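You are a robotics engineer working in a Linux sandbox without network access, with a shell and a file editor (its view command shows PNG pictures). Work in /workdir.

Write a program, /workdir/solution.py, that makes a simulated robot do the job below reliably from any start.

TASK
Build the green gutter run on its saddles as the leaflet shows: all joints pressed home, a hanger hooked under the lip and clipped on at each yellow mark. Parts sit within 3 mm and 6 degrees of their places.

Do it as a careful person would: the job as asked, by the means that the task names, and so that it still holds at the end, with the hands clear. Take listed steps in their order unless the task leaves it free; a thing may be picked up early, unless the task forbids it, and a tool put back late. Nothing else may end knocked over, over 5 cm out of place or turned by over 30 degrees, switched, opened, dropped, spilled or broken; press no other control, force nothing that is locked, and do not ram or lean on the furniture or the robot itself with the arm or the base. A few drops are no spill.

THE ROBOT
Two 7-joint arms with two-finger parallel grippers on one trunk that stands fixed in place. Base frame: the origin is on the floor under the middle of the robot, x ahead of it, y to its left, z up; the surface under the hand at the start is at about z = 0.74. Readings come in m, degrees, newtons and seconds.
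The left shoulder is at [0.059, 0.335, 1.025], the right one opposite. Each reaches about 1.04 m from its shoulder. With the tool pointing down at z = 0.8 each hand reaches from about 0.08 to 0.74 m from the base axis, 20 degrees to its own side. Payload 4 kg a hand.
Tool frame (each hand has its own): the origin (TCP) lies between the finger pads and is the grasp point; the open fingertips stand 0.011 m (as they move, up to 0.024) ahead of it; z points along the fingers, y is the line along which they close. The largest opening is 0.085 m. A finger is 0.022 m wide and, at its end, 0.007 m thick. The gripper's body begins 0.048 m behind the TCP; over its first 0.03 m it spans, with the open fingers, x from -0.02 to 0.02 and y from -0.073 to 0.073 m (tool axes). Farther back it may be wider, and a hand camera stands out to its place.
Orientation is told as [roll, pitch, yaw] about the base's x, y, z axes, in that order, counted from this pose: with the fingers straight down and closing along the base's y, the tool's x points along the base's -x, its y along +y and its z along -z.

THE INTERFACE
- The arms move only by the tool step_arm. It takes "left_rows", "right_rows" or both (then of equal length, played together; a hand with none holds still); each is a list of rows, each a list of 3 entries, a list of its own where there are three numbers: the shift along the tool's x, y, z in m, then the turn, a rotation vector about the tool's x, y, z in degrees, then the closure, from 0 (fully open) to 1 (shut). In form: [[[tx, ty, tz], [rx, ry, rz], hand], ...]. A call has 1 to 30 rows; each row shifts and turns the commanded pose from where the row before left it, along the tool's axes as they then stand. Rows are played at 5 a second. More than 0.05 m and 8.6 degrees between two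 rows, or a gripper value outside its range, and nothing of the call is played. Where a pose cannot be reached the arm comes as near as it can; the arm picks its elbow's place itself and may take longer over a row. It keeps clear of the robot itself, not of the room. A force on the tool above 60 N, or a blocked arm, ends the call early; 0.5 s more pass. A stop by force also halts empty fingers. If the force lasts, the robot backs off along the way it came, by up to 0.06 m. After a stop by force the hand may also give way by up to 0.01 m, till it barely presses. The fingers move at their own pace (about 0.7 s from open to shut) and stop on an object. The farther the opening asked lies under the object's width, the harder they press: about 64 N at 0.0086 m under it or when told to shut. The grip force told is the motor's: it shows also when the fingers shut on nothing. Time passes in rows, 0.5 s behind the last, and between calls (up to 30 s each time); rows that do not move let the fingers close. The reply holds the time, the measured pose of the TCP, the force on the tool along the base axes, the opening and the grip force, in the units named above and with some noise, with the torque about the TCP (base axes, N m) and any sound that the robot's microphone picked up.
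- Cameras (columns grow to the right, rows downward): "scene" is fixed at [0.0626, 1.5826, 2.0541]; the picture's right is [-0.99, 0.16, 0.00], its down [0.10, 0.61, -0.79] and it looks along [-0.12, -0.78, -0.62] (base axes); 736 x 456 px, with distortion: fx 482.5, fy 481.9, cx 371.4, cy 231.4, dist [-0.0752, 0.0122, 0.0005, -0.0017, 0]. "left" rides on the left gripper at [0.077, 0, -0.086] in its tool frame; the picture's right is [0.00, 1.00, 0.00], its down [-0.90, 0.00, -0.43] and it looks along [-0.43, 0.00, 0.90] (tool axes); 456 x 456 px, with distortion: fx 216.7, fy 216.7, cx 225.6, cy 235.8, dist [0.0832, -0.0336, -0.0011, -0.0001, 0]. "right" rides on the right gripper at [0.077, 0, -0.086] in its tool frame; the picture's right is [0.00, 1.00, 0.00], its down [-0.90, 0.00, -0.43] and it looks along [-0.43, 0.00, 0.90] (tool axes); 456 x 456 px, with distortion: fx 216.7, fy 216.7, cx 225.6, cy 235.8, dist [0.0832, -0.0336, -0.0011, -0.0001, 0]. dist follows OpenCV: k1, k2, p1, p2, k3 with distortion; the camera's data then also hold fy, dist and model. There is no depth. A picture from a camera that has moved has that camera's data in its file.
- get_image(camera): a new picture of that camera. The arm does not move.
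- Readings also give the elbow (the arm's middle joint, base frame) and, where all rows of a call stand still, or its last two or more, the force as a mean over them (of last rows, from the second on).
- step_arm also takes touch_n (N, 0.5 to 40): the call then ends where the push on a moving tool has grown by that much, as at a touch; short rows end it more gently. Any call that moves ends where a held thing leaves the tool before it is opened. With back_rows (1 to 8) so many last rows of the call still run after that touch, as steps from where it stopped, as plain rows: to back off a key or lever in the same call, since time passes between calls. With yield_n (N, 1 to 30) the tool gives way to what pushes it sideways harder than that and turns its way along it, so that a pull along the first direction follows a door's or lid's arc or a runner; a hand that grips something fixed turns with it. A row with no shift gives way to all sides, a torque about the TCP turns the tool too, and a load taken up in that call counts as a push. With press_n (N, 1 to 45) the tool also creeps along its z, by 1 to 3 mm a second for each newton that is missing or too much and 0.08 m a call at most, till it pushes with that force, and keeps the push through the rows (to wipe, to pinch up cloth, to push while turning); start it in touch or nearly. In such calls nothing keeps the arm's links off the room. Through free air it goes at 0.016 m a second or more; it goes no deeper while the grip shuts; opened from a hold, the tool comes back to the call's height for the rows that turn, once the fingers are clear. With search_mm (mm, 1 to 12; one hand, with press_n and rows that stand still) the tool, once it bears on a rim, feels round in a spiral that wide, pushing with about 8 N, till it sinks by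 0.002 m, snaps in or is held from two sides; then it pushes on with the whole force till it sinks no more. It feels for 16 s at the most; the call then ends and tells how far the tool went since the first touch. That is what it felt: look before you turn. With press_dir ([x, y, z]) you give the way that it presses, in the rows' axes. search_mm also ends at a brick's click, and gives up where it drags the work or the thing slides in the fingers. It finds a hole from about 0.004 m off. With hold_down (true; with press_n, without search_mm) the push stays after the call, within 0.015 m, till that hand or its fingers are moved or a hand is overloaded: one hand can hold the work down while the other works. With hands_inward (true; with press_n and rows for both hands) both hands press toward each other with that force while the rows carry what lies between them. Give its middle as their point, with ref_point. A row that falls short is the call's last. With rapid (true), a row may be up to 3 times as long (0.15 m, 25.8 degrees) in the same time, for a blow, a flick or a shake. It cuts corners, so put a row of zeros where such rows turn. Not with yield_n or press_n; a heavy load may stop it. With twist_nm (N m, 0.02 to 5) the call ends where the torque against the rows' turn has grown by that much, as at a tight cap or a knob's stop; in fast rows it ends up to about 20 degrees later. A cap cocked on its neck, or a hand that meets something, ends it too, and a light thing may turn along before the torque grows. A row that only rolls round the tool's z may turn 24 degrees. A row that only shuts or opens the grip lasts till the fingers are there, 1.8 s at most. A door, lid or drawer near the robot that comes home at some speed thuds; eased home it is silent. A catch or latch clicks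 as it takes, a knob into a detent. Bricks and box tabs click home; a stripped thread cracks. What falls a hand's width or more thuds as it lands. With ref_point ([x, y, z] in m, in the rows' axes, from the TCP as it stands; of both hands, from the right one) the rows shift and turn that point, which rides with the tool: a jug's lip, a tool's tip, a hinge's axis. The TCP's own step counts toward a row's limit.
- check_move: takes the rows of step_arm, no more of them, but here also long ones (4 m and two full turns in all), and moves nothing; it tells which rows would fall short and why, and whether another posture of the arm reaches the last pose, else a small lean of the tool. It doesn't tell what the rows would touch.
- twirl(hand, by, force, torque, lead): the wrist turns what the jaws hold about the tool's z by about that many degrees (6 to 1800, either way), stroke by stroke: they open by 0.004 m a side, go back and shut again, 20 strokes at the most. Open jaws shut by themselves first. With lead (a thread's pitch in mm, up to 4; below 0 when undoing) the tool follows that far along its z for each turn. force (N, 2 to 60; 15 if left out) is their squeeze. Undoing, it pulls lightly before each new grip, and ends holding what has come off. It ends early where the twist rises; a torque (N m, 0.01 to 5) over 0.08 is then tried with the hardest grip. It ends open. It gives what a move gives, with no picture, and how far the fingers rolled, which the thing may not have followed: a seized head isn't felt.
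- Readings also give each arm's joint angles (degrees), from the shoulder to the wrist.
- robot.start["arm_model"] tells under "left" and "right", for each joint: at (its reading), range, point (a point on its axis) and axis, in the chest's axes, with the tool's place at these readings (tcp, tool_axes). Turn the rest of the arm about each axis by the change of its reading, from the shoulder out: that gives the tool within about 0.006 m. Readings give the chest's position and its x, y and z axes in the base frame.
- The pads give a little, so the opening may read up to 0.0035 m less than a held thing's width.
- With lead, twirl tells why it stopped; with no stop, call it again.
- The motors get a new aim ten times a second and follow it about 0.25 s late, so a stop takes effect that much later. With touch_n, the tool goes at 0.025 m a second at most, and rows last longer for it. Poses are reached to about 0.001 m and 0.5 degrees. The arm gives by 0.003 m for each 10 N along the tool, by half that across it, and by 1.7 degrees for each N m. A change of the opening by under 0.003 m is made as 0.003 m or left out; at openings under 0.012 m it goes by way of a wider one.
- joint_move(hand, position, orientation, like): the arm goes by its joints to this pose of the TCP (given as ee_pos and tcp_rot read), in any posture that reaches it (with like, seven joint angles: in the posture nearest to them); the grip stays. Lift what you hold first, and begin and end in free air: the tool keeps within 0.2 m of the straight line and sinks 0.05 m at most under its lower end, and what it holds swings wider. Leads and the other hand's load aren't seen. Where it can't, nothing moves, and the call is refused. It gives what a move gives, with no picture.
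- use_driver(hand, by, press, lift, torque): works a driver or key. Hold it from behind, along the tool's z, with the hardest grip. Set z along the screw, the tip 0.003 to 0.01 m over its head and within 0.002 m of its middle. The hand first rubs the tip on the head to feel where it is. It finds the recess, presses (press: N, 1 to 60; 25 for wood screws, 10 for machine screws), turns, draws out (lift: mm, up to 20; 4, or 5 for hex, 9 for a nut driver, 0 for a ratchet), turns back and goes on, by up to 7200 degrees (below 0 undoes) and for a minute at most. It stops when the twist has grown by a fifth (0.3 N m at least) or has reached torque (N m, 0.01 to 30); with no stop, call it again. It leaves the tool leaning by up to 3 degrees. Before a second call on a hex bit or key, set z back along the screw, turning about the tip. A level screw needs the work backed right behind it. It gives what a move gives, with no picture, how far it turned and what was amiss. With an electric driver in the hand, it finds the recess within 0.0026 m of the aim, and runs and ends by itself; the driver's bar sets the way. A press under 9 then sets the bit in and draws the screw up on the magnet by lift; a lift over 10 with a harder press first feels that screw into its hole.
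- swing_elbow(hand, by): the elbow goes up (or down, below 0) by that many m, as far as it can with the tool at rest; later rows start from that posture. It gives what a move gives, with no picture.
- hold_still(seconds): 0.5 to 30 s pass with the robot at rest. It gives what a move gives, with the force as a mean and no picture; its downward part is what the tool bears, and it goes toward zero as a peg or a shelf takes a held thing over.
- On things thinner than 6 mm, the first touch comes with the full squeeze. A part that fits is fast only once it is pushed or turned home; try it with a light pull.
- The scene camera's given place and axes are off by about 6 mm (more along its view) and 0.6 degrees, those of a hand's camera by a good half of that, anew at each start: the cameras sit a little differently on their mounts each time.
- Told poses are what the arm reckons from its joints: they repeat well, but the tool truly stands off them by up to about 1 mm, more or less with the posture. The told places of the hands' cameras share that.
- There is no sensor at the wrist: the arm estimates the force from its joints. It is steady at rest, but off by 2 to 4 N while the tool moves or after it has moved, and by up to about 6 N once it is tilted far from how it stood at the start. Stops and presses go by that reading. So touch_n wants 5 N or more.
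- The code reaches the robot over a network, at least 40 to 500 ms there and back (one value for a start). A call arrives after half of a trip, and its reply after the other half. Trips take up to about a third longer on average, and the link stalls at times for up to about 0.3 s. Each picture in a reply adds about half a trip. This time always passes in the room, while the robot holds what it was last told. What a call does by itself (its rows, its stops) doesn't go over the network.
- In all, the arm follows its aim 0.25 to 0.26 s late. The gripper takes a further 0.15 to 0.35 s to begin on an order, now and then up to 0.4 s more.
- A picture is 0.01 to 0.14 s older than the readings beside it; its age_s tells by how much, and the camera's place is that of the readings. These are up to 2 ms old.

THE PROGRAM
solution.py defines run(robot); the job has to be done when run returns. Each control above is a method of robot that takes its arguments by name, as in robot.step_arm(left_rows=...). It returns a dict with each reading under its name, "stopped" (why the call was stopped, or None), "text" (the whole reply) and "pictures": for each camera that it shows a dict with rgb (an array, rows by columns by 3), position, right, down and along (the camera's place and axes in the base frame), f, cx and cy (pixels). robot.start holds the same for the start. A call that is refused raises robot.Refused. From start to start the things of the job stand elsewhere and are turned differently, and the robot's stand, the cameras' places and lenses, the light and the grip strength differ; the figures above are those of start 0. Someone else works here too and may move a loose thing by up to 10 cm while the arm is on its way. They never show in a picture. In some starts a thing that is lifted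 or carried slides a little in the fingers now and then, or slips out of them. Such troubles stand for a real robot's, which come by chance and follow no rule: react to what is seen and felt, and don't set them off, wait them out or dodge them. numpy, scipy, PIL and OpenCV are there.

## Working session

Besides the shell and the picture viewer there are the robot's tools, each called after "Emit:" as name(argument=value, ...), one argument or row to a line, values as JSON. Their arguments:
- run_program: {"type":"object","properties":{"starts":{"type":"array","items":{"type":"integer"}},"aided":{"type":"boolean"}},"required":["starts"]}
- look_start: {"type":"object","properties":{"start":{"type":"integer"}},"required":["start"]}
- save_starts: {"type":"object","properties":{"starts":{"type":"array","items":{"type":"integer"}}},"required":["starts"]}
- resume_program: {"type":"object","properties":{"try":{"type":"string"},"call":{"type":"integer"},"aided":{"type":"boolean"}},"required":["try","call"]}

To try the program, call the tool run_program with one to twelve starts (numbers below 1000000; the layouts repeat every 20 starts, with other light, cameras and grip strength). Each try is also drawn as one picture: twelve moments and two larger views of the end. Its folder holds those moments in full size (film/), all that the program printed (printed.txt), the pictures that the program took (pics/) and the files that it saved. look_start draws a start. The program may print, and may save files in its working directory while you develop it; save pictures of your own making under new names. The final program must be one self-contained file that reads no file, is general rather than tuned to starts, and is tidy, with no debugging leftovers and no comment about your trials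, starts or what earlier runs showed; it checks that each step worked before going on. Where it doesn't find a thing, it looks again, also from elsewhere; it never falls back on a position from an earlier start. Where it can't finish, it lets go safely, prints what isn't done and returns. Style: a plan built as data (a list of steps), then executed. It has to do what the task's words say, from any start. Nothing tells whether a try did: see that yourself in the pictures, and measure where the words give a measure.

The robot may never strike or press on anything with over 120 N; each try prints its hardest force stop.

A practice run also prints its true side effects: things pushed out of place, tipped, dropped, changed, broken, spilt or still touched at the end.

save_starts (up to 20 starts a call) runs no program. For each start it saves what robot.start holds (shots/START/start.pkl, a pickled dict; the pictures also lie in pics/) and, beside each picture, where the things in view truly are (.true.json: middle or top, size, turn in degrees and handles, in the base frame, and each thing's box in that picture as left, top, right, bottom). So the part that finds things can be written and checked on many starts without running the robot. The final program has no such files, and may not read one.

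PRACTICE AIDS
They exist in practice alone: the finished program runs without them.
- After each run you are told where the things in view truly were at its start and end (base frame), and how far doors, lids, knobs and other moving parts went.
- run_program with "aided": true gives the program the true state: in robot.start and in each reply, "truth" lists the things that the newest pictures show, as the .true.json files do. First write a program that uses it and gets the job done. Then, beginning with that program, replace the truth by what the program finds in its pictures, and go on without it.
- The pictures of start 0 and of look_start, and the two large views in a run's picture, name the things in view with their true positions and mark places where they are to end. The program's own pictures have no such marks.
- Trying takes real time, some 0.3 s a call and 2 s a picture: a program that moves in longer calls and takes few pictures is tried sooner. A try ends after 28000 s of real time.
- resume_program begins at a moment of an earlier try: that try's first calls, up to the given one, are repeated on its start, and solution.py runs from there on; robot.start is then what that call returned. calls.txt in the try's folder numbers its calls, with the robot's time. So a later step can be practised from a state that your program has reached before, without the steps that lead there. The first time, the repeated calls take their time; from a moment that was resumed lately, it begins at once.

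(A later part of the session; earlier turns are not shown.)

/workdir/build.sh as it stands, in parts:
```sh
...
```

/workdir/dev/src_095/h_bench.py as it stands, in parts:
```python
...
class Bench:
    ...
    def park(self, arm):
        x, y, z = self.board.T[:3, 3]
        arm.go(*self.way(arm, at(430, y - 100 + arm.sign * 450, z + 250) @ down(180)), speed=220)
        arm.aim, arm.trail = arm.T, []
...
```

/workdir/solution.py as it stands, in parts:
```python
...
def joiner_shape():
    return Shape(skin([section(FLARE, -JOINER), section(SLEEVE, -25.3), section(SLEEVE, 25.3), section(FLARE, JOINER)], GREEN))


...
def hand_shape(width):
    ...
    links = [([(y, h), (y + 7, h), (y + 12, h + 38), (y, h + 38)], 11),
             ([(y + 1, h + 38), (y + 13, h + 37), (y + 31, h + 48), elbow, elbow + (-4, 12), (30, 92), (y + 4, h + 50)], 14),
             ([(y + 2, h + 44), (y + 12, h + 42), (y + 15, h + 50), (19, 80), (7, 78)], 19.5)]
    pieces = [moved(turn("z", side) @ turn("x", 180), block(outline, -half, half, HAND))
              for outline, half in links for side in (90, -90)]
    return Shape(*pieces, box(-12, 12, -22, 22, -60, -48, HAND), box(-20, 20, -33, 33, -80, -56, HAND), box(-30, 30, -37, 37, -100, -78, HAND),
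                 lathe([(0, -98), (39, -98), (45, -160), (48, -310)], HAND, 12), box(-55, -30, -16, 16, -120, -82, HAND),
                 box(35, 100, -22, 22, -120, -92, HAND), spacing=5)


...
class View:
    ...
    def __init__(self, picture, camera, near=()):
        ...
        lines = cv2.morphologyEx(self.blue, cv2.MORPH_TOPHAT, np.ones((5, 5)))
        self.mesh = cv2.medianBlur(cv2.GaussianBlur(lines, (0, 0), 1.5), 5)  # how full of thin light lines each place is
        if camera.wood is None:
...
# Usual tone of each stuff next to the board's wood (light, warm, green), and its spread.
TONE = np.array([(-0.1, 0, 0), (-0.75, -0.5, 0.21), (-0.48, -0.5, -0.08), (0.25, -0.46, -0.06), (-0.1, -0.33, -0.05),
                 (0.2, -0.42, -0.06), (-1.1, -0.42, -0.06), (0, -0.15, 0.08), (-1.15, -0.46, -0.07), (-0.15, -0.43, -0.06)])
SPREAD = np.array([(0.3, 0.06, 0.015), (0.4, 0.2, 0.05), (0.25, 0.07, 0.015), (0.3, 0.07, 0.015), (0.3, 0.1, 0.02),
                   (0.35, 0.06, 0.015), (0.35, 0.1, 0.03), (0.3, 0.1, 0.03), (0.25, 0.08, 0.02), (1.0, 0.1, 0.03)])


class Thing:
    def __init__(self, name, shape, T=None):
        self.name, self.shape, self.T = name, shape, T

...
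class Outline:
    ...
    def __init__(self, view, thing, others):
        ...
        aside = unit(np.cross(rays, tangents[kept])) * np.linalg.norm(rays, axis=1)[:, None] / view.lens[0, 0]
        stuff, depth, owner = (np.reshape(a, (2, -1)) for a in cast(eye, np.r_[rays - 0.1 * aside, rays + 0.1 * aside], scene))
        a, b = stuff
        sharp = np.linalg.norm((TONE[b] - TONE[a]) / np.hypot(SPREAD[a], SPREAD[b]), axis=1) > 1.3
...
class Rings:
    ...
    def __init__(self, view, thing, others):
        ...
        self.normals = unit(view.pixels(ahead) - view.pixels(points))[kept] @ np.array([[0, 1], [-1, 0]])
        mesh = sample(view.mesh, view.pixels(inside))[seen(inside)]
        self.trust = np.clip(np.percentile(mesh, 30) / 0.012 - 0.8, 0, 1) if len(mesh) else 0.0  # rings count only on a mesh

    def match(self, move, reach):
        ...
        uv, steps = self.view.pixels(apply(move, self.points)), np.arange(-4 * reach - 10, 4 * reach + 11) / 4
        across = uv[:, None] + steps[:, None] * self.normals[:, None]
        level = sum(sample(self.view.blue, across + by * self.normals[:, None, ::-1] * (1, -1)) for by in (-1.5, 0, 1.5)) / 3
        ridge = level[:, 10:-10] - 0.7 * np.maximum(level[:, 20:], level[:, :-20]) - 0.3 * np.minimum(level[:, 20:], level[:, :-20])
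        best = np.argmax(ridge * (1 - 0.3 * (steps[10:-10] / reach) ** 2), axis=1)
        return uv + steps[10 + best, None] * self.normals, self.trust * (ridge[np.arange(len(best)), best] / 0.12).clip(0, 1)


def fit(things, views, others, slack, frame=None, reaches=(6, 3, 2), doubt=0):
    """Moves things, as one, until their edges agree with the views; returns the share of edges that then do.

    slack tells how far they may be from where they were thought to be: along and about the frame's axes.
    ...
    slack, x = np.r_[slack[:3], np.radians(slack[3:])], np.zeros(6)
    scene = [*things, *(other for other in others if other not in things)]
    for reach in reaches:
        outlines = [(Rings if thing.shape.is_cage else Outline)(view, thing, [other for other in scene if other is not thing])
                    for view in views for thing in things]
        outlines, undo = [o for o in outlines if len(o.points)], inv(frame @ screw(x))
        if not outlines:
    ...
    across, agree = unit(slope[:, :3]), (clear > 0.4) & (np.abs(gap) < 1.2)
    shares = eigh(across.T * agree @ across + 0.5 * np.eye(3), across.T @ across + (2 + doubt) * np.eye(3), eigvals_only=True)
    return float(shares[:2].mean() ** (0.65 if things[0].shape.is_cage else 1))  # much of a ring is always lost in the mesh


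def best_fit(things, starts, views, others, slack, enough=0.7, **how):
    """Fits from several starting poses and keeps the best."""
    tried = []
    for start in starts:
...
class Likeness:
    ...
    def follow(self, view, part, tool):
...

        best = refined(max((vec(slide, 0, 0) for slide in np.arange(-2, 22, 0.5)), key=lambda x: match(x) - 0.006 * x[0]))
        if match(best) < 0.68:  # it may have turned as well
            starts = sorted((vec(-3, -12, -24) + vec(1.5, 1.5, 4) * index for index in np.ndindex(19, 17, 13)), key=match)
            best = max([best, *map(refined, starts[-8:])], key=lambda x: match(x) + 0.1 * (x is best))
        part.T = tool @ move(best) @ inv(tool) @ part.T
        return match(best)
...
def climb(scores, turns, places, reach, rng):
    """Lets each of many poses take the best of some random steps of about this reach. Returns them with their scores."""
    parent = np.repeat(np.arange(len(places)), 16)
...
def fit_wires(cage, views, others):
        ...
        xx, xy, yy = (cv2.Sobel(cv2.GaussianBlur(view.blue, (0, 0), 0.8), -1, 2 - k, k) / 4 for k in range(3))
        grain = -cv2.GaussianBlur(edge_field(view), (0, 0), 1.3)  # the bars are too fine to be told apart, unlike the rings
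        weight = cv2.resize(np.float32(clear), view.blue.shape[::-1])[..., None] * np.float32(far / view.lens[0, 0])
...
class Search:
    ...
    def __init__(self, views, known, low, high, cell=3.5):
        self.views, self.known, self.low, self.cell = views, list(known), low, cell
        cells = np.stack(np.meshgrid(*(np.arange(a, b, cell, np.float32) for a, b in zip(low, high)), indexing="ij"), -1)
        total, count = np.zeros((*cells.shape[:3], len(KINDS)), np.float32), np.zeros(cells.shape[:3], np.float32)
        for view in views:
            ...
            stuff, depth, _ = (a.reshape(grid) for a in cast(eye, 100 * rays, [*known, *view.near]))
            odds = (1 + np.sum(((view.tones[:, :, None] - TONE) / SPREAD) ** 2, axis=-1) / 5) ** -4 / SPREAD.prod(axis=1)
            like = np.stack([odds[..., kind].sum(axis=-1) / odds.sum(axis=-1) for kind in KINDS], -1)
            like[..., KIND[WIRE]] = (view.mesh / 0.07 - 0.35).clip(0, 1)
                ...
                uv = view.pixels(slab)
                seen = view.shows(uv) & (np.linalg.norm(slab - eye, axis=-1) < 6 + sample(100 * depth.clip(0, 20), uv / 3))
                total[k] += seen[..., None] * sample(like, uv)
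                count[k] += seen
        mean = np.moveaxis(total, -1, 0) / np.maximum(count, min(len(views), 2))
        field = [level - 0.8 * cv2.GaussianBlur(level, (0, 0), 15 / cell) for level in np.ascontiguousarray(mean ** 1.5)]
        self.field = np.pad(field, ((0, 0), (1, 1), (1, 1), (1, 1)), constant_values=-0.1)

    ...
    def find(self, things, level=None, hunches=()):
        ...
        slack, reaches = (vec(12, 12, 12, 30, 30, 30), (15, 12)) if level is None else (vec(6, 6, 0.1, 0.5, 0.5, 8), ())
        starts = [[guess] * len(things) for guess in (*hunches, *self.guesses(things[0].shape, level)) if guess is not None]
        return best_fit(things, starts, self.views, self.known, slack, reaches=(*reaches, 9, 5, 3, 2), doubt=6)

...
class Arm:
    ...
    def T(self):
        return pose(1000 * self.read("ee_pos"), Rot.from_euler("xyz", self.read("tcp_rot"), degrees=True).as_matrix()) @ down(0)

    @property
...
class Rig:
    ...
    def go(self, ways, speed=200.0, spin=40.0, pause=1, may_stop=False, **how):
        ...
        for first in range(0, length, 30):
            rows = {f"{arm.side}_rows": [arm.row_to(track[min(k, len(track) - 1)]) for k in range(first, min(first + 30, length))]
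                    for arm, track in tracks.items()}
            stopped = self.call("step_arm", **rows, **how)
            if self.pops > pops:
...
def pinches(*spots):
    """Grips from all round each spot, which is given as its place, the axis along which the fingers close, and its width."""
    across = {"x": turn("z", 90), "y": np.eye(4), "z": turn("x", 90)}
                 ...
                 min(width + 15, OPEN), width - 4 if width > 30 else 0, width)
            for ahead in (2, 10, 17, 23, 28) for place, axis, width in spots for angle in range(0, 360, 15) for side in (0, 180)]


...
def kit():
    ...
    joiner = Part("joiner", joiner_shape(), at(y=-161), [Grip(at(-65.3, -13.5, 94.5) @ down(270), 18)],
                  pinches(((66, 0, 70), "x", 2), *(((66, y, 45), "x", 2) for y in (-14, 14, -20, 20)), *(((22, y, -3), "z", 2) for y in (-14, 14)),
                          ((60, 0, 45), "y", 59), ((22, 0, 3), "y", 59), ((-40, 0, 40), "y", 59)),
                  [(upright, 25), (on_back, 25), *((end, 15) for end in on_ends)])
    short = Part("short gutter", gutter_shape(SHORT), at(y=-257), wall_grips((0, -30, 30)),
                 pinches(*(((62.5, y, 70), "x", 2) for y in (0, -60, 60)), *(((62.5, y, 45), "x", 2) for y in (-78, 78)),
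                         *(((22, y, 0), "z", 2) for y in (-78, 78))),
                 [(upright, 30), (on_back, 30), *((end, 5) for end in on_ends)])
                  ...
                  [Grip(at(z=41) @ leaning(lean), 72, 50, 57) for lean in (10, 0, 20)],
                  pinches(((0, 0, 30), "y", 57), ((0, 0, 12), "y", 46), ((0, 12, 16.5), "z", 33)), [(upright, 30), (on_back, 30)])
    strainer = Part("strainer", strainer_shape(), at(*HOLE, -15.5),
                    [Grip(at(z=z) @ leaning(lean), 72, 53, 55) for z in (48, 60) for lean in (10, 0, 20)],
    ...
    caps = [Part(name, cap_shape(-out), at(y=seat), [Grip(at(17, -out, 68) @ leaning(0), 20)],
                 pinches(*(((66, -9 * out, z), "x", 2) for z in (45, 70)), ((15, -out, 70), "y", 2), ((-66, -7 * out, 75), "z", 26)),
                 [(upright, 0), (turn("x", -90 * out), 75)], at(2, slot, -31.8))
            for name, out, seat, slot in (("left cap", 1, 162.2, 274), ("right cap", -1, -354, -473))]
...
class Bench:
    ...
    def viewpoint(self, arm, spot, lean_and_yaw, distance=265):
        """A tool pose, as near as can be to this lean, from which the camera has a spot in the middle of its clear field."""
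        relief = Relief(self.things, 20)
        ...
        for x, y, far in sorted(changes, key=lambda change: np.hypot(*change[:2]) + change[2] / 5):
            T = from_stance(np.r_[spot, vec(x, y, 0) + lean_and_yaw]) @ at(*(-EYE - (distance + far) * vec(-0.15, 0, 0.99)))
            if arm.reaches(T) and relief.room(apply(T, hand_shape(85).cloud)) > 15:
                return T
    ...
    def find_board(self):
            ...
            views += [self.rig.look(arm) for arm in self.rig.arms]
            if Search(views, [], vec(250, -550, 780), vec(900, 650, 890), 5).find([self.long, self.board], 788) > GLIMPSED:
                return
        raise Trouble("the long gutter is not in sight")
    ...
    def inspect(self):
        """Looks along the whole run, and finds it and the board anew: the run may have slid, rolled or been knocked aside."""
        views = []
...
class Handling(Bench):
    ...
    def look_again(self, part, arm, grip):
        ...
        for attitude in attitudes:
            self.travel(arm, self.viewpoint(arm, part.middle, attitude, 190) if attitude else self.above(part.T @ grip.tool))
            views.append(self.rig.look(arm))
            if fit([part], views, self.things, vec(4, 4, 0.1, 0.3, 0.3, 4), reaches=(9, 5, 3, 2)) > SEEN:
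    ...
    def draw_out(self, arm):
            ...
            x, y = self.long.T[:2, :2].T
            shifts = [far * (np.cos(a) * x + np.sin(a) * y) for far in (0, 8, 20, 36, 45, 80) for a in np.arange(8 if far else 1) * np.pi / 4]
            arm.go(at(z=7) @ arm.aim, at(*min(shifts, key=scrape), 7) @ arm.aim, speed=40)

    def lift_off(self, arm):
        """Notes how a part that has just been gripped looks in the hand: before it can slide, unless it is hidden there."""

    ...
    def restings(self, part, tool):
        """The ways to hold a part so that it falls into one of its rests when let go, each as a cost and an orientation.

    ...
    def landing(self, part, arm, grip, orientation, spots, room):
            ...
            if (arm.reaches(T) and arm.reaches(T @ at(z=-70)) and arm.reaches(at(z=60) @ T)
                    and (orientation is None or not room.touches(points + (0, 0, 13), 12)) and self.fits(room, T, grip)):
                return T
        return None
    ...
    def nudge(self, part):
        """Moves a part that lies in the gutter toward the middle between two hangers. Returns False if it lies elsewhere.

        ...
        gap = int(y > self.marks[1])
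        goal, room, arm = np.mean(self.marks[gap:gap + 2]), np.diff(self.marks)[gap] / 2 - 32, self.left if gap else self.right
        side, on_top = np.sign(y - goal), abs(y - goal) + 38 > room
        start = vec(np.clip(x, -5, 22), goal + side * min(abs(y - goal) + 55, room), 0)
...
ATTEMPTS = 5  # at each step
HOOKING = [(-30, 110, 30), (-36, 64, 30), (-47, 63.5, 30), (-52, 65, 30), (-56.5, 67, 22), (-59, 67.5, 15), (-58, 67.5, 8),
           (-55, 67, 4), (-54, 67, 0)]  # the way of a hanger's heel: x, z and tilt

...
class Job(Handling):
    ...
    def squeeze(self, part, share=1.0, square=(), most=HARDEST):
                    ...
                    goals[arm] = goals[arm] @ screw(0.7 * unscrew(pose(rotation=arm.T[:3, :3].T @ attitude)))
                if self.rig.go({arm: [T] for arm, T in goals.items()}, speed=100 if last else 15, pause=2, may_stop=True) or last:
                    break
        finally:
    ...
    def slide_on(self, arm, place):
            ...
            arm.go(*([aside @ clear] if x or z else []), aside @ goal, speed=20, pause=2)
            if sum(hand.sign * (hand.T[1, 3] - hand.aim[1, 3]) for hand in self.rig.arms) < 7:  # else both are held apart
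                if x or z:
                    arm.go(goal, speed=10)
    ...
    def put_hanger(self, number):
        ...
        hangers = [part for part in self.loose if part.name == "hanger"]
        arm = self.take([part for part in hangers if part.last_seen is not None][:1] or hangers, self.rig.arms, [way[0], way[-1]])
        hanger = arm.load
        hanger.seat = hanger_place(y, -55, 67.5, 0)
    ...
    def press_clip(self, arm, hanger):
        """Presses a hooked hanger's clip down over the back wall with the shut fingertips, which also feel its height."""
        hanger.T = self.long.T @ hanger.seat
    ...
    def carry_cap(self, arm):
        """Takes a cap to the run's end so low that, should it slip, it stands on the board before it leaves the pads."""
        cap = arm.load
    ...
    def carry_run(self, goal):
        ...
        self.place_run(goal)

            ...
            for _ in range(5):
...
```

```bash
cd /workdir && cat > /tmp/wrap.py <<'EOF'
exec(open('/workdir/dev/ed.py').read())
B,C,Df,E,F,G,H,I,J=['src/'+n+'.py' for n in 'b_shapes c_camera d_fit e_search f_robot g_parts h_bench i_hands j_steps'.split()]
sub(B,'''    return Shape(skin([section(FLARE, -JOINER), section(SLEEVE, -25.3), section(SLEEVE, 25.3), section(FLARE, JOINER)], GREEN))
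''','''    rows = [section(FLARE, -JOINER), section(SLEEVE, -25.3), section(SLEEVE, 25.3), section(FLARE, JOINER)]
    return Shape(skin(rows, GREEN))
''')
sub(B,'''elbow, elbow + (-4, 12), (30, 92), (y + 4, h + 50)], 14),''','''elbow, elbow + (-4, 12), (30, 92),
               (y + 4, h + 50)], 14),''')
between(B,'''    return Shape(*pieces, box(-12, 12, -22''',None,'''    return Shape(*pieces, box(-12, 12, -22, 22, -60, -48, HAND), box(-20, 20, -33, 33, -80, -56, HAND),
                 box(-30, 30, -37, 37, -100, -78, HAND), lathe([(0, -98), (39, -98), (45, -160), (48, -310)], HAND, 12),
                 box(-55, -30, -16, 16, -120, -82, HAND), box(35, 100, -22, 22, -120, -92, HAND), spacing=5)
''')
sub(C,'# how full of thin light lines each place is','# how full of thin light lines it is')
between(Df,'TONE = np.array','\n\nclass Thing','''TONE = np.array([(-0.1, 0, 0), (-0.75, -0.5, 0.21), (-0.48, -0.5, -0.08), (0.25, -0.46, -0.06), (-0.1, -0.33, -0.05),
                 (0.2, -0.42, -0.06), (-1.1, -0.42, -0.06), (0, -0.15, 0.08), (-1.15, -0.46, -0.07),
                 (-0.15, -0.43, -0.06)])
SPREAD = np.array([(0.3, 0.06, 0.015), (0.4, 0.2, 0.05), (0.25, 0.07, 0.015), (0.3, 0.07, 0.015), (0.3, 0.1, 0.02),
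                   (0.35, 0.06, 0.015), (0.35, 0.1, 0.03), (0.3, 0.1, 0.03), (0.25, 0.08, 0.02), (1.0, 0.1, 0.03)])
''')
sub(Df,'''        stuff, depth, owner = (np.reshape(a, (2, -1)) for a in cast(eye, np.r_[rays - 0.1 * aside, rays + 0.1 * aside], scene))
''','''        hits = cast(eye, np.r_[rays - 0.1 * aside, rays + 0.1 * aside], scene)
        stuff, depth, owner = (np.reshape(a, (2, -1)) for a in hits)
''')
sub(Df,'''        mesh = sample(view.mesh, view.pixels(inside))[seen(inside)]
        self.trust = np.clip(np.percentile(mesh, 30) / 0.012 - 0.8, 0, 1) if len(mesh) else 0.0  # rings count only on a mesh
''','''        mesh = sample(view.mesh, view.pixels(inside))[seen(inside)]  # rings count only on a mesh
        self.trust = np.clip(np.percentile(mesh, 30) / 0.012 - 0.8, 0, 1) if len(mesh) else 0.0
''')
between(Df,'''        across = uv[:, None] + steps[:, None] * self.normals[:, None]
        level = sum(''','\n\ndef fit(','''        across = uv[:, None] + steps[:, None] * self.normals[:, None]
        along = self.normals[:, None, ::-1] * (1, -1)
        level = sum(sample(self.view.blue, across + by * along) for by in (-1.5, 0, 1.5)) / 3
        sides = level[:, 20:], level[:, :-20]
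        ridge = level[:, 10:-10] - 0.7 * np.maximum(*sides) - 0.3 * np.minimum(*sides)
        best = np.argmax(ridge * (1 - 0.3 * (steps[10:-10] / reach) ** 2), axis=1)
        clear = (ridge[np.arange(len(best)), best] / 0.12).clip(0, 1)
        return uv + steps[10 + best, None] * self.normals, self.trust * clear
''')
sub(Df,'''        outlines = [(Rings if thing.shape.is_cage else Outline)(view, thing, [other for other in scene if other is not thing])
                    for view in views for thing in things]
''','''        outlines = [kind(view, thing, [other for other in scene if other is not thing])
                    for view in views for thing in things]
''')
sub(Df,'''    scene = [*things, *(other for other in others if other not in things)]
''','''    scene = [*things, *(other for other in others if other not in things)]
    kind = Rings if things[0].shape.is_cage else Outline
''')
between(Df,'''    shares = eigh(''','\n\ndef best_fit','''    shares = eigh(across.T * agree @ across + 0.5 * np.eye(3), across.T @ across + (2 + doubt) * np.eye(3),
                  eigvals_only=True)
    return float(shares[:2].mean() ** (0.65 if kind is Rings else 1))  # much of a ring is always lost in the mesh
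''')
sub(Df,'''        best = refined(max((vec(slide, 0, 0) for slide in np.arange(-2, 22, 0.5)), key=lambda x: match(x) - 0.006 * x[0]))
''','''        slides = (vec(slide, 0, 0) for slide in np.arange(-2, 22, 0.5))
        best = refined(max(slides, key=lambda x: match(x) - 0.006 * x[0]))
''')
sub(Df,'''            starts = sorted((vec(-3, -12, -24) + vec(1.5, 1.5, 4) * index for index in np.ndindex(19, 17, 13)), key=match)
            best = max([best, *map(refined, starts[-8:])], key=lambda x: match(x) + 0.1 * (x is best))
''','''            starts = (vec(-3, -12, -24) + vec(1.5, 1.5, 4) * index for index in np.ndindex(19, 17, 13))
            best = max([best, *map(refined, sorted(starts, key=match)[-8:])], key=lambda x: match(x) + 0.1 * (x is best))
''')
sub(Df,'''            best = max([best, *map(refined, sorted(starts, key=match)[-8:])], key=lambda x: match(x) + 0.1 * (x is best))
''','''            rivals = map(refined, sorted(starts, key=match)[-8:])
            best = max([best, *rivals], key=lambda x: match(x) + 0.1 * (x is best))
''')
sub(E,'Lets each of many poses take the best of some random steps of about this reach. Returns them with their scores.','Lets each of many poses take the best of some random steps of this reach. Returns them with their scores.')
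sub(E,"# the bars are too fine to be told apart, unlike the rings","# unlike the rings, the bars are too fine to see")
sub(E,'''        cells = np.stack(np.meshgrid(*(np.arange(a, b, cell, np.float32) for a, b in zip(low, high)), indexing="ij"), -1)
''','''        axes = (np.arange(a, b, cell, np.float32) for a, b in zip(low, high))
        cells = np.stack(np.meshgrid(*axes, indexing="ij"), -1)
''')
sub(E,'''            odds = (1 + np.sum(((view.tones[:, :, None] - TONE) / SPREAD) ** 2, axis=-1) / 5) ** -4 / SPREAD.prod(axis=1)
''','''            unlike = np.sum(((view.tones[:, :, None] - TONE) / SPREAD) ** 2, axis=-1)
            odds = (1 + unlike / 5) ** -4 / SPREAD.prod(axis=1)
''')
sub(E,'''                seen = view.shows(uv) & (np.linalg.norm(slab - eye, axis=-1) < 6 + sample(100 * depth.clip(0, 20), uv / 3))
''','''                free = sample(100 * depth.clip(0, 20), uv / 3)
                seen = view.shows(uv) & (np.linalg.norm(slab - eye, axis=-1) < 6 + free)
''')
sub(E,'''        mean = np.moveaxis(total, -1, 0) / np.maximum(count, min(len(views), 2))
        field = [level - 0.8 * cv2.GaussianBlur(level, (0, 0), 15 / cell) for level in np.ascontiguousarray(mean ** 1.5)]
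''','''        mean = np.ascontiguousarray(np.moveaxis(total, -1, 0) / np.maximum(count, min(len(views), 2)))
        field = [level - 0.8 * cv2.GaussianBlur(level, (0, 0), 15 / cell) for level in mean ** 1.5]
''')
sub(E,'''        starts = [[guess] * len(things) for guess in (*hunches, *self.guesses(things[0].shape, level)) if guess is not None]
''','''        guesses = *hunches, *self.guesses(things[0].shape, level)
        starts = [[guess] * len(things) for guess in guesses if guess is not None]
''')
sub(F,'''        return pose(1000 * self.read("ee_pos"), Rot.from_euler("xyz", self.read("tcp_rot"), degrees=True).as_matrix()) @ down(0)
''','''        return at(*1000 * self.read("ee_pos")) @ turn("xyz", self.read("tcp_rot")) @ down(0)
''')
sub(F,'''            rows = {f"{arm.side}_rows": [arm.row_to(track[min(k, len(track) - 1)]) for k in range(first, min(first + 30, length))]
                    for arm, track in tracks.items()}
''','''            batch = range(first, min(first + 30, length))
            rows = {f"{arm.side}_rows": [arm.row_to(track[min(k, len(track) - 1)]) for k in batch]
                    for arm, track in tracks.items()}
''')
sub(G,'Grips from all round each spot, which is given as its place, the axis along which the fingers close, and its width.','Grips from all round each spot, given as its place, the axis along which the fingers close, and its width.')
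sub(G,'''            for ahead in (2, 10, 17, 23, 28) for place, axis, width in spots for angle in range(0, 360, 15) for side in (0, 180)]''','''            for ahead in (2, 10, 17, 23, 28) for place, axis, width in spots
            for angle in range(0, 360, 15) for side in (0, 180)]''')
sub(G,'''for y in (-14, 14, -20, 20)), *(((22, y, -3), "z", 2) for y in (-14, 14)),''','''for y in (-14, 14, -20, 20)),
                          *(((22, y, -3), "z", 2) for y in (-14, 14)),''')
sub(G,'''for y in (0, -60, 60)), *(((62.5, y, 45), "x", 2) for y in (-78, 78)),
                         *(((22, y, 0), "z", 2) for y in (-78, 78))),''','''for y in (0, -60, 60)),
                         *(((62.5, y, 45), "x", 2) for y in (-78, 78)), *(((22, y, 0), "z", 2) for y in (-78, 78))),''')
sub(G,'''((0, 12, 16.5), "z", 33)), [(upright, 30), (on_back, 30)])''','''((0, 12, 16.5), "z", 33)),
                  [(upright, 30), (on_back, 30)])''')
sub(G,'''for z in (45, 70)), ((15, -out, 70), "y", 2), ((-66, -7 * out, 75), "z", 26)),''','''for z in (45, 70)),
                         ((15, -out, 70), "y", 2), ((-66, -7 * out, 75), "z", 26)),''')
sub(H,'A tool pose, as near as can be to this lean, from which the camera has a spot in the middle of its clear field.','A tool pose, as near as can be to this lean, from which the camera has a spot amid its clear field.')
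sub(H,'''            T = from_stance(np.r_[spot, vec(x, y, 0) + lean_and_yaw]) @ at(*(-EYE - (distance + far) * vec(-0.15, 0, 0.99)))
''','''            back = -EYE - (distance + far) * vec(-0.15, 0, 0.99)
            T = from_stance(np.r_[spot, vec(x, y, 0) + lean_and_yaw]) @ at(*back)
''')
sub(H,'''            if Search(views, [], vec(250, -550, 780), vec(900, 650, 890), 5).find([self.long, self.board], 788) > GLIMPSED:
''','''            search = Search(views, [], vec(250, -550, 780), vec(900, 650, 890), 5)
            if search.find([self.long, self.board], 788) > GLIMPSED:
''')
sub(H,'Looks along the whole run, and finds it and the board anew: the run may have slid, rolled or been knocked aside.','Looks along the run, and finds it and the board anew: the run may have slid, rolled or been knocked aside.')
sub(I,'''            self.travel(arm, self.viewpoint(arm, part.middle, attitude, 190) if attitude else self.above(part.T @ grip.tool))
''','''            over = self.viewpoint(arm, part.middle, attitude, 190) if attitude else self.above(part.T @ grip.tool)
            self.travel(arm, over)
''')
sub(I,'''for far in (0, 8, 20, 36, 45, 80) for a in np.arange(8 if far else 1) * np.pi / 4]''','''for far in (0, 8, 20, 36, 45, 80)
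                      for a in np.arange(8 if far else 1) * np.pi / 4]''')
sub(I,'Notes how a part that has just been gripped looks in the hand: before it can slide, unless it is hidden there.','Notes how a part just gripped looks in the hand: before it can slide, unless it is hidden there.')
sub(I,'The ways to hold a part so that it falls into one of its rests when let go, each as a cost and an orientation.','The ways to hold a part so that it falls into one of its rests when let go, as cost and orientation.')
sub(I,'''                    and (orientation is None or not room.touches(points + (0, 0, 13), 12)) and self.fits(room, T, grip)):''','''                    and (orientation is None or not room.touches(points + (0, 0, 13), 12))
                    and self.fits(room, T, grip)):''')
sub(I,'Moves a part that lies in the gutter toward the middle between two hangers. Returns False if it lies elsewhere.','Moves a part that lies in the gutter to the middle between two hangers. Returns False if it lies elsewhere.')
sub(I,'''        goal, room, arm = np.mean(self.marks[gap:gap + 2]), np.diff(self.marks)[gap] / 2 - 32, self.left if gap else self.right
''','''        arm = self.left if gap else self.right
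        goal, room = np.mean(self.marks[gap:gap + 2]), np.diff(self.marks)[gap] / 2 - 32
''')
sub(J,'''HOOKING = [(-30, 110, 30), (-36, 64, 30), (-47, 63.5, 30), (-52, 65, 30), (-56.5, 67, 22), (-59, 67.5, 15), (-58, 67.5, 8),
           (-55, 67, 4), (-54, 67, 0)]''','''HOOKING = [(-30, 110, 30), (-36, 64, 30), (-47, 63.5, 30), (-52, 65, 30), (-56.5, 67, 22), (-59, 67.5, 15),
           (-58, 67.5, 8), (-55, 67, 4), (-54, 67, 0)]''')
sub(J,'''                if self.rig.go({arm: [T] for arm, T in goals.items()}, speed=100 if last else 15, pause=2, may_stop=True) or last:
''','''                ways = {arm: [T] for arm, T in goals.items()}
                if self.rig.go(ways, speed=100 if last else 15, pause=2, may_stop=True) or last:
''')
sub(J,'''            if sum(hand.sign * (hand.T[1, 3] - hand.aim[1, 3]) for hand in self.rig.arms) < 7:  # else both are held apart
''','''            held_apart = sum(hand.sign * (hand.T[1, 3] - hand.aim[1, 3]) for hand in self.rig.arms)
            if held_apart < 7:
''')
sub(J,'''        arm = self.take([part for part in hangers if part.last_seen is not None][:1] or hangers, self.rig.arms, [way[0], way[-1]])
''','''        strayed = [part for part in hangers if part.last_seen is not None]
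        arm = self.take(strayed[:1] or hangers, self.rig.arms, [way[0], way[-1]])
''')
sub(J,"Presses a hooked hanger's clip down over the back wall with the shut fingertips, which also feel its height.","Presses a hooked hanger's clip down over the back wall with the shut fingertips, which feel its height.")
sub(J,"Takes a cap to the run's end so low that, should it slip, it stands on the board before it leaves the pads.","Takes a cap to the run's end so low that, should it slip, it meets the board before it leaves the pads.")
sub(J,'''        self.rig.go({arm: [start @ screw(share * six) @ inv(start) @ arm.aim for share in shares] for arm in self.rig.arms}, pause=0)
''','''        moves = [start @ screw(share * six) @ inv(start) for share in shares]
        self.rig.go({arm: [move @ arm.aim for move in moves] for arm in self.rig.arms}, pause=0)
''')
sub(J,'''                for T in at(z=max(8, 16 + home[2, 3] - self.long.T[2, 3])) @ self.long.T, at(z=14) @ home, at(z=3) @ home:
''','''                lifted = at(z=max(8, 16 + home[2, 3] - self.long.T[2, 3])) @ self.long.T
                for T in lifted, at(z=14) @ home, at(z=3) @ home:
''')
EOF
python3 /tmp/wrap.py && awk 'length>120{print FILENAME":"FNR": "length}' src/*.py; ./build.sh final; wc -l solution.py
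```

```text
2167 solution.py
```

```bash
cd /workdir && python3 - <<'EOF'
import ast,re,collections
s=open('solution.py').read(); t=ast.parse(s)
names=collections.Counter()
for n in ast.walk(t):
    if isinstance(n,ast.Name) and isinstance(n.ctx,ast.Load): names[n.id]+=1
    if isinstance(n,ast.Attribute) and isinstance(n.ctx,ast.Load): names[n.attr]+=1
for n in ast.walk(t):
    if isinstance(n,(ast.FunctionDef,ast.ClassDef)) and not names[n.name] and not n.name.startswith('__'): print('def',n.name)
    if isinstance(n,ast.Name) and isinstance(n.ctx,ast.Store) and not names[n.id] and n.id!='_': print('var',n.id,n.lineno)
    if isinstance(n,ast.Attribute) and isinstance(n.ctx,ast.Store) and not names[n.attr]: print('attr',n.attr,n.lineno)
    if isinstance(n,ast.alias) and not names[n.asname or n.name]: print('imp',n.name)
for f in ast.walk(t):
    if isinstance(f,ast.FunctionDef):
        used={n.id for n in ast.walk(f) if isinstance(n,ast.Name) and isinstance(n.ctx,ast.Load)}
        for a in f.args.args:
            if a.arg not in used and a.arg!='self': print('arg',f.name,a.arg)
        for n in ast.walk(f):
            if isinstance(n,ast.Name) and isinstance(n.ctx,ast.Store) and n.id not in used and n.id!='_': print('local',f.name,n.id)
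EOF
cp solution.py dev/final_096.py
```

```text
var YELLOW 93
local park x
```

```bash
cd /workdir && python3 - <<'EOF'
exec(open('/workdir/dev/ed.py').read())
sub('src/h_bench.py','''        x, y, z = self.board.T[:3, 3]
        arm.go(*self.way(arm, at(430''','''        y, z = self.board.T[1:3, 3]
        arm.go(*self.way(arm, at(430''')
EOF
./build.sh final; cp solution.py dev/final_096.py; rm -rf dev/src_096; cp -r src dev/src_096; df -h /workdir | tail -1; du -sh runs
```

```text
/dev/vda        252G  5.9G   76G   8% /
4.3G	runs
```

Emit:
run_program(
  starts=[400,401,402,403,404,405],
)

```text
start 400: the program ran to its end; ended at 1312 s after 574 calls; force stops 0; side effects: run strainer on the floor; picture: runs/096_start400/film.png
truly, at the start (base frame, m): long green gutter middle [0.521, 0.1, 0.833], turned -90.0 degrees; hidden hanger middle [0.357, 0.09, 0.773], turned -90.0 degrees; hidden hanger middle [0.332, 0.026, 0.773], turned -90.0 degrees; hidden hanger middle [0.357, -0.06, 0.773], turned -90.0 degrees; wire leaf strainer middle [0.341, 0.386, 0.789], turned -112.0 degrees; green slip joiner middle [0.357, -0.156, 0.799], turned 0.0 degrees; short green gutter middle [0.357, -0.33, 0.797], turned 0.0 degrees; green left-hand end cap middle [0.522, 0.367, 0.8], turned -180.0 degrees; green right-hand end cap middle [0.522, -0.365, 0.8], turned 0.0 degrees; drop outlet middle [0.301, 0.18, 0.768], turned 64.0 degrees; gutter kit board middle [0.45, 0.0, 0.768], turned -90.0 degrees; gutter leaflet middle [0.819, 0.167, 0.873], turned -105.0 degrees
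truly, at the end (base frame, m): long green gutter middle [0.522, 0.1, 0.833], turned -90.0 degrees; hidden hanger middle [0.525, 0.023, 0.871], turned -90.0 degrees; hidden hanger middle [0.526, 0.214, 0.87], turned -90.0 degrees; hidden hanger middle [0.523, -0.165, 0.87], turned -90.0 degrees; wire leaf strainer middle [-1.022, 1.462, 0.028], turned 172.0 degrees; green slip joiner middle [0.521, -0.062, 0.831], turned 0.0 degrees; short green gutter middle [0.521, -0.158, 0.833], turned 0.0 degrees; green left-hand end cap middle [0.522, 0.367, 0.8], turned 180.0 degrees; green right-hand end cap middle [0.522, -0.366, 0.8], turned 0.0 degrees; drop outlet middle [0.544, 0.12, 0.777], turned 45.0 degrees; clip middle [0.589, 0.213, 0.871], turned to -3.5 degrees (shut -6.0, open 25.0); clip middle [0.588, 0.023, 0.872], turned to -3.9 degrees (shut -6.0, open 25.0); gutter kit board middle [0.45, 0.0, 0.768], turned -90.0 degrees; gutter leaflet middle [0.819, 0.167, 0.873], turned -105.0 degrees
truly, parts that move: clip turns from -6 (shut) to 25 (open) degrees: -6 at the start, -6 to -6 on the way, -6 at the end; clip turns from -6 (shut) to 25 (open) degrees: -6 at the start, -6 to -6 on the way, -6 at the end; clip turns from -6 (shut) to 25 (open) degrees: -6 at the start, -6 to -1.4 on the way, -3.5 at the end; clip turns from -6 (shut) to 25 (open) degrees: -6 at the start, -6 to -6 on the way, -6 at the end; clip turns from -6 (shut) to 25 (open) degrees: -6 at the start, -6 to -6 on the way, -6 at the end; clip turns from -6 (shut) to 25 (open) degrees: -6 at the start, -6 to -6 on the way, -6 at the end; clip turns from -6 (shut) to 25 (open) degrees: -6 at the start, -6 to -6 on the way, -6 at the end; clip turns from -6 (shut) to 25 (open) degrees: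 -6 at the start, -6 to -6 on the way, -6 at the end
set the strainer into the outlet: the strainer has slipped out of the hand
set the strainer into the outlet: the strainer is not in sight
set the strainer into the outlet: the strainer is not in sight
set the strainer into the outlet: the fingers missed the strainer
set the strainer into the outlet: the strainer is not seen in the outlet
not done: set the strainer into the outlet; press on the left cap; press on the right cap; set the run in its place on the saddles

start 401: the program ran to its end; ended at 875 s after 435 calls; force stops 0; side effects: none; picture: runs/096_start401/film.png
truly, at the start (base frame, m): long green gutter middle [0.571, 0.2, 0.833], turned -90.0 degrees; hidden hanger middle [0.373, 0.203, 0.773], turned -107.0 degrees; hidden hanger middle [0.407, 0.115, 0.773], turned -90.0 degrees; hidden hanger middle [0.388, 0.031, 0.773], turned -112.0 degrees; wire leaf strainer middle [0.41, 0.39, 0.789], turned 90.0 degrees; green slip joiner middle [0.407, -0.056, 0.799], turned 0.0 degrees; short green gutter middle [0.407, -0.23, 0.797], turned 0.0 degrees; green left-hand end cap middle [0.572, 0.467, 0.8], turned -180.0 degrees; green right-hand end cap middle [0.572, -0.265, 0.8], turned 0.0 degrees; drop outlet middle [0.416, 0.312, 0.768], turned 71.0 degrees; clip middle [0.434, 0.185, 0.774], turned to -6.0 degrees (shut -6.0, open 25.0); gutter kit board middle [0.5, 0.1, 0.768], turned -90.0 degrees
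truly, at the end (base frame, m): long green gutter middle [0.57, 0.2, 0.833], turned -90.0 degrees; hidden hanger middle [0.573, 0.316, 0.871], turned -90.0 degrees; hidden hanger middle [0.573, 0.125, 0.871], turned -90.0 degrees; hidden hanger middle [0.573, -0.063, 0.87], turned -90.0 degrees; wire leaf strainer middle [0.593, 0.221, 0.81], turned 83.0 degrees; green slip joiner middle [0.57, 0.039, 0.831], turned 0.0 degrees; short green gutter middle [0.571, -0.057, 0.833], turned 0.0 degrees; green left-hand end cap middle [0.57, 0.356, 0.831], turned -180.0 degrees; green right-hand end cap middle [0.571, -0.147, 0.831], turned 0.0 degrees; drop outlet middle [0.592, 0.22, 0.777], turned 47.0 degrees; clip middle [0.637, -0.063, 0.871], turned to -1.6 degrees (shut -6.0, open 25.0); clip middle [0.637, 0.125, 0.872], turned to -3.9 degrees (shut -6.0, open 25.0); gutter kit board middle [0.5, 0.1, 0.768], turned -90.0 degrees; gutter leaflet middle [0.848, 0.221, 0.873], turned -78.0 degrees; orange crew t-shirt middle [0.833, -0.203, 0.784], its own corners (two of the hem, then the upper outer ends) [[0.927, -0.195, 0.743], [0.823, -0.222, 0.742], [0.914, -0.074, 0.752], [0.902, -0.262, 0.741]], the middle of its top edge [0.723, -0.171, 0.744], 12% lying open
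truly, parts that move: clip turns from -6 (shut) to 25 (open) degrees: -6 at the start, -6 to 2.7 on the way, -3.9 at the end; clip turns from -6 (shut) to 25 (open) degrees: -6 at the start, -6 to -6 on the way, -6 at the end; clip turns from -6 (shut) to 25 (open) degrees: -6 at the start, -6 to -6 on the way, -6 at the end; clip turns from -6 (shut) to 25 (open) degrees: -6 at the start, -6 to -6 on the way, -6 at the end; clip turns from -6 (shut) to 25 (open) degrees: -6 at the start, -6 to -6 on the way, -6 at the end; clip turns from -6 (shut) to 25 (open) degrees: -1.2 at the start, -1.2 to -1.2 on the way, -1.2 at the end; clip turns from -6 (shut) to 25 (open) degrees: -6 at the start, -6 to -6 on the way, -6 at the end; clip turns from -6 (shut) to 25 (open) degrees: -6 at the start, -6 to -6 on the way, -6 at the end
press the short gutter into the joiner: the short gutter has slipped out of the hand
the gutter run is built

start 402: the program ran to its end; ended at 762 s after 407 calls; force stops 0; side effects: none; picture: runs/096_start402/film.png
truly, at the start (base frame, m): long green gutter middle [0.671, 0.05, 0.833], turned -90.0 degrees; hidden hanger middle [0.507, 0.04, 0.773], turned -90.0 degrees; hidden hanger middle [0.507, -0.035, 0.773], turned -90.0 degrees; hidden hanger middle [0.507, -0.11, 0.773], turned -90.0 degrees; wire leaf strainer middle [0.482, 0.338, 0.789], turned -93.0 degrees; green slip joiner middle [0.507, -0.206, 0.799], turned 0.0 degrees; short green gutter middle [0.507, -0.38, 0.797], turned 0.0 degrees; green left-hand end cap middle [0.672, 0.317, 0.8], turned -180.0 degrees; green right-hand end cap middle [0.672, -0.415, 0.8], turned 0.0 degrees; drop outlet middle [0.58, 0.152, 0.768], turned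 6.0 degrees; gutter kit board middle [0.6, -0.05, 0.768], turned -90.0 degrees
truly, at the end (base frame, m): long green gutter middle [0.671, 0.049, 0.833], turned -90.0 degrees; hidden hanger middle [0.673, 0.164, 0.871], turned -90.0 degrees; hidden hanger middle [0.674, -0.025, 0.871], turned -90.0 degrees; hidden hanger middle [0.673, -0.216, 0.87], turned -90.0 degrees; wire leaf strainer middle [0.694, 0.07, 0.81], turned -109.0 degrees; green slip joiner middle [0.671, -0.112, 0.831], turned 0.0 degrees; short green gutter middle [0.671, -0.208, 0.833], turned 0.0 degrees; green left-hand end cap middle [0.671, 0.205, 0.831], turned -180.0 degrees; green right-hand end cap middle [0.671, -0.298, 0.831], turned 0.0 degrees; drop outlet middle [0.692, 0.069, 0.777], turned 15.0 degrees; clip middle [0.737, 0.164, 0.872], turned to -3.9 degrees (shut -6.0, open 25.0); clip middle [0.737, -0.216, 0.871], turned to -1.5 degrees (shut -6.0, open 25.0); clip middle [0.737, -0.025, 0.872], turned to -3.9 degrees (shut -6.0, open 25.0); gutter kit board middle [0.6, -0.05, 0.768], turned -90.0 degrees; orange crew t-shirt middle [0.933, -0.353, 0.784], its own corners (two of the hem, then the upper outer ends) [[1.027, -0.345, 0.743], [0.923, -0.372, 0.742], [1.014, -0.224, 0.752], [1.002, -0.412, 0.741]], the middle of its top edge [0.823, -0.321, 0.744], 12% lying open; gutter leaflet middle [1.001, 0.057, 0.873], turned -111.0 degrees
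truly, parts that move: clip turns from -6 (shut) to 25 (open) degrees: -6 at the start, -6 to -6 on the way, -6 at the end; clip turns from -6 (shut) to 25 (open) degrees: -6 at the start, -6 to -6 on the way, -6 at the end; clip turns from -6 (shut) to 25 (open) degrees: -6 at the start, -6 to -6 on the way, -6 at the end; clip turns from -6 (shut) to 25 (open) degrees: -6 at the start, -6 to 1.8 on the way, -1.5 at the end; clip turns from -6 (shut) to 25 (open) degrees: -6 at the start, -6 to -6 on the way, -6 at the end; clip turns from -6 (shut) to 25 (open) degrees: -6 at the start, -6 to -6 on the way, -6 at the end; clip turns from -6 (shut) to 25 (open) degrees: -3.1 at the start, -3.2 to -3.1 on the way, -3.2 at the end; clip turns from -6 (shut) to 25 (open) degrees: -6 at the start, -6 to -6 on the way, -6 at the end
hook and clip on hanger 3: the hanger has slipped out of the hand
set the strainer into the outlet: the strainer has slipped out of the hand
the gutter run is built

start 403: the program ran to its end; ended at 684 s after 366 calls; force stops 0; side effects: none; picture: runs/096_start403/film.png
truly, at the start (base frame, m): long green gutter middle [0.62, 0.05, 0.833], turned -90.0 degrees; hidden hanger middle [0.457, 0.04, 0.773], turned -90.0 degrees; hidden hanger middle [0.457, -0.035, 0.773], turned -90.0 degrees; hidden hanger middle [0.457, -0.11, 0.773], turned -90.0 degrees; wire leaf strainer middle [0.598, 0.399, 0.789], turned 30.0 degrees; green slip joiner middle [0.457, -0.206, 0.799], turned 0.0 degrees; short green gutter middle [0.457, -0.38, 0.797], turned 0.0 degrees; green left-hand end cap middle [0.622, 0.318, 0.8], turned -180.0 degrees; green right-hand end cap middle [0.622, -0.415, 0.8], turned 0.0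 degrees; drop outlet middle [0.506, 0.128, 0.768], turned 105.0 degrees; gutter kit board middle [0.55, -0.05, 0.768], turned -90.0 degrees
truly, at the end (base frame, m): long green gutter middle [0.62, 0.049, 0.833], turned -90.0 degrees; hidden hanger middle [0.623, 0.164, 0.871], turned -90.0 degrees; hidden hanger middle [0.623, -0.024, 0.871], turned -90.0 degrees; hidden hanger middle [0.623, -0.214, 0.87], turned -90.0 degrees; wire leaf strainer middle [0.641, 0.068, 0.81], turned 31.0 degrees; green slip joiner middle [0.62, -0.112, 0.831], turned 0.0 degrees; short green gutter middle [0.621, -0.208, 0.833], turned 0.0 degrees; green left-hand end cap middle [0.62, 0.205, 0.831], turned -180.0 degrees; green right-hand end cap middle [0.621, -0.299, 0.831], turned 0.0 degrees; drop outlet middle [0.642, 0.069, 0.777], turned 106.0 degrees; clip middle [0.687, 0.164, 0.872], turned to -3.9 degrees (shut -6.0, open 25.0); clip middle [0.687, -0.214, 0.871], turned to -1.5 degrees (shut -6.0, open 25.0); clip middle [0.687, -0.024, 0.872], turned to -3.9 degrees (shut -6.0, open 25.0); gutter kit board middle [0.55, -0.05, 0.768], turned -90.0 degrees; gutter leaflet middle [0.894, 0.165, 0.873], turned -97.0 degrees; orange crew t-shirt middle [0.883, -0.352, 0.784], its own corners (two of the hem, then the upper outer ends) [[0.977, -0.344, 0.743], [0.873, -0.371, 0.742], [0.964, -0.223, 0.752], [0.952, -0.412, 0.741]], the middle of its top edge [0.773, -0.32, 0.744], 12% lying open
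truly, parts that move: clip turns from -6 (shut) to 25 (open) degrees: -6 at the start, -6 to -6 on the way, -6 at the end; clip turns from -6 (shut) to 25 (open) degrees: -6 at the start, -6 to -6 on the way, -6 at the end; clip turns from -6 (shut) to 25 (open) degrees: -6 at the start, -6 to -6 on the way, -6 at the end; clip turns from -6 (shut) to 25 (open) degrees: -6 at the start, -6 to 2.1 on the way, -1.5 at the end; clip turns from -6 (shut) to 25 (open) degrees: -6 at the start, -6 to -6 on the way, -6 at the end; clip turns from -6 (shut) to 25 (open) degrees: -6 at the start, -6 to -6 on the way, -6 at the end; clip turns from -6 (shut) to 25 (open) degrees: -6 at the start, -6 to -6 on the way, -6 at the end; clip turns from -6 (shut) to 25 (open) degrees: -6 at the start, -6 to -6 on the way, -6 at the end
the gutter run is built

start 404: the program ran to its end; ended at 693 s after 375 calls; force stops 0; side effects: none; picture: runs/096_start404/film.png
truly, at the start (base frame, m): long green gutter middle [0.621, 0.1, 0.833], turned -90.0 degrees; hidden hanger middle [0.457, 0.09, 0.773], turned -90.0 degrees; hidden hanger middle [0.457, 0.015, 0.773], turned -90.0 degrees; hidden hanger middle [0.457, -0.06, 0.773], turned -90.0 degrees; wire leaf strainer middle [0.628, 0.438, 0.789], turned 115.0 degrees; green slip joiner middle [0.457, -0.156, 0.799], turned 0.0 degrees; short green gutter middle [0.457, -0.33, 0.797], turned 0.0 degrees; green left-hand end cap middle [0.622, 0.367, 0.8], turned -180.0 degrees; green right-hand end cap middle [0.622, -0.365, 0.8], turned 0.0 degrees; drop outlet middle [0.481, 0.173, 0.768], turned 11.0 degrees; gutter kit board middle [0.55, 0.0, 0.768], turned -90.0 degrees
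truly, at the end (base frame, m): long green gutter middle [0.621, 0.101, 0.833], turned -90.0 degrees; hidden hanger middle [0.624, 0.216, 0.871], turned -90.0 degrees; hidden hanger middle [0.623, 0.026, 0.871], turned -90.0 degrees; hidden hanger middle [0.623, -0.166, 0.87], turned -90.0 degrees; wire leaf strainer middle [0.642, 0.122, 0.81], turned 158.0 degrees; green slip joiner middle [0.621, -0.06, 0.831], turned 0.0 degrees; short green gutter middle [0.62, -0.157, 0.833], turned 0.0 degrees; green left-hand end cap middle [0.621, 0.256, 0.831], turned 180.0 degrees; green right-hand end cap middle [0.62, -0.247, 0.831], turned 0.0 degrees; drop outlet middle [0.642, 0.121, 0.777], turned 9.0 degrees; clip middle [0.687, 0.216, 0.872], turned to -3.9 degrees (shut -6.0, open 25.0); clip middle [0.687, -0.166, 0.871], turned to -1.5 degrees (shut -6.0, open 25.0); clip middle [0.687, 0.025, 0.872], turned to -3.9 degrees (shut -6.0, open 25.0); gutter kit board middle [0.55, 0.0, 0.768], turned -90.0 degrees; orange crew t-shirt middle [0.883, -0.303, 0.784], its own corners (two of the hem, then the upper outer ends) [[0.977, -0.295, 0.743], [0.873, -0.322, 0.742], [0.964, -0.174, 0.752], [0.952, -0.362, 0.741]], the middle of its top edge [0.773, -0.271, 0.744], 12% lying open; gutter leaflet middle [0.949, 0.145, 0.873], turned -107.0 degrees
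truly, parts that move: clip turns from -6 (shut) to 25 (open) degrees: -6 at the start, -6 to -6 on the way, -6 at the end; clip turns from -6 (shut) to 25 (open) degrees: -6 at the start, -6 to -6 on the way, -6 at the end; clip turns from -6 (shut) to 25 (open) degrees: -6 at the start, -6 to -6 on the way, -6 at the end; clip turns from -6 (shut) to 25 (open) degrees: -6 at the start, -6 to 0.6 on the way, -1.5 at the end; clip turns from -6 (shut) to 25 (open) degrees: -6 at the start, -6 to -6 on the way, -6 at the end; clip turns from -6 (shut) to 25 (open) degrees: -6 at the start, -6 to -6 on the way, -6 at the end; clip turns from -6 (shut) to 25 (open) degrees: -6 at the start, -6 to -6 on the way, -6 at the end; clip turns from -6 (shut) to 25 (open) degrees: -6 at the start, -6 to -6 on the way, -6 at the end
the gutter run is built

start 405: the program ran to its end; ended at 618 s after 365 calls; force stops 0; side effects: none; picture: runs/096_start405/film.png
truly, at the start (base frame, m): long green gutter middle [0.62, 0.15, 0.833], turned -90.0 degrees; hidden hanger middle [0.475, 0.124, 0.773], turned -95.0 degrees; hidden hanger middle [0.457, 0.065, 0.773], turned -90.0 degrees; hidden hanger middle [0.457, -0.01, 0.773], turned -90.0 degrees; wire leaf strainer middle [0.48, 0.457, 0.789], turned 102.0 degrees; green slip joiner middle [0.457, -0.106, 0.799], turned 0.0 degrees; short green gutter middle [0.457, -0.28, 0.797], turned 0.0 degrees; green left-hand end cap middle [0.622, 0.418, 0.8], turned -180.0 degrees; green right-hand end cap middle [0.622, -0.315, 0.8], turned 0.0 degrees; drop outlet middle [0.461, 0.305, 0.768], turned -46.0 degrees; gutter kit board middle [0.55, 0.05, 0.768], turned -90.0 degrees
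truly, at the end (base frame, m): long green gutter middle [0.62, 0.151, 0.833], turned -90.0 degrees; hidden hanger middle [0.623, 0.075, 0.871], turned -90.0 degrees; hidden hanger middle [0.623, 0.265, 0.871], turned -90.0 degrees; hidden hanger middle [0.623, -0.114, 0.87], turned -90.0 degrees; wire leaf strainer middle [0.641, 0.171, 0.81], turned 105.0 degrees; green slip joiner middle [0.62, -0.011, 0.831], turned 0.0 degrees; short green gutter middle [0.62, -0.107, 0.833], turned 0.0 degrees; green left-hand end cap middle [0.62, 0.306, 0.831], turned -180.0 degrees; green right-hand end cap middle [0.62, -0.197, 0.831], turned 0.0 degrees; drop outlet middle [0.642, 0.171, 0.777], turned -44.0 degrees; clip middle [0.686, 0.265, 0.872], turned to -3.9 degrees (shut -6.0, open 25.0); clip middle [0.687, -0.114, 0.871], turned to -1.5 degrees (shut -6.0, open 25.0); clip middle [0.687, 0.075, 0.872], turned to -3.9 degrees (shut -6.0, open 25.0); gutter kit board middle [0.55, 0.05, 0.768], turned -90.0 degrees; orange crew t-shirt middle [0.883, -0.252, 0.784], its own corners (two of the hem, then the upper outer ends) [[0.977, -0.244, 0.743], [0.873, -0.271, 0.742], [0.964, -0.123, 0.752], [0.952, -0.312, 0.741]], the middle of its top edge [0.773, -0.22, 0.744], 12% lying open; gutter leaflet middle [0.978, 0.191, 0.873], turned -97.0 degrees
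truly, parts that move: clip turns from -6 (shut) to 25 (open) degrees: -6 at the start, -6 to 1.8 on the way, -1.5 at the end; clip turns from -6 (shut) to 25 (open) degrees: -6 at the start, -6 to -6 on the way, -6 at the end; clip turns from -6 (shut) to 25 (open) degrees: -6 at the start, -6 to -6 on the way, -6 at the end; clip turns from -6 (shut) to 25 (open) degrees: -6 at the start, -6 to -6 on the way, -6 at the end; clip turns from -6 (shut) to 25 (open) degrees: -6 at the start, -6 to -6 on the way, -6 at the end; clip turns from -6 (shut) to 25 (open) degrees: -1.2 at the start, -1.2 to -1.2 on the way, -1.2 at the end; clip turns from -6 (shut) to 25 (open) degrees: -6 at the start, -6 to -6 on the way, -6 at the end; clip turns from -6 (shut) to 25 (open) degrees: -6 at the start, -6 to -6 on the way, -6 at the end
the gutter run is built
```

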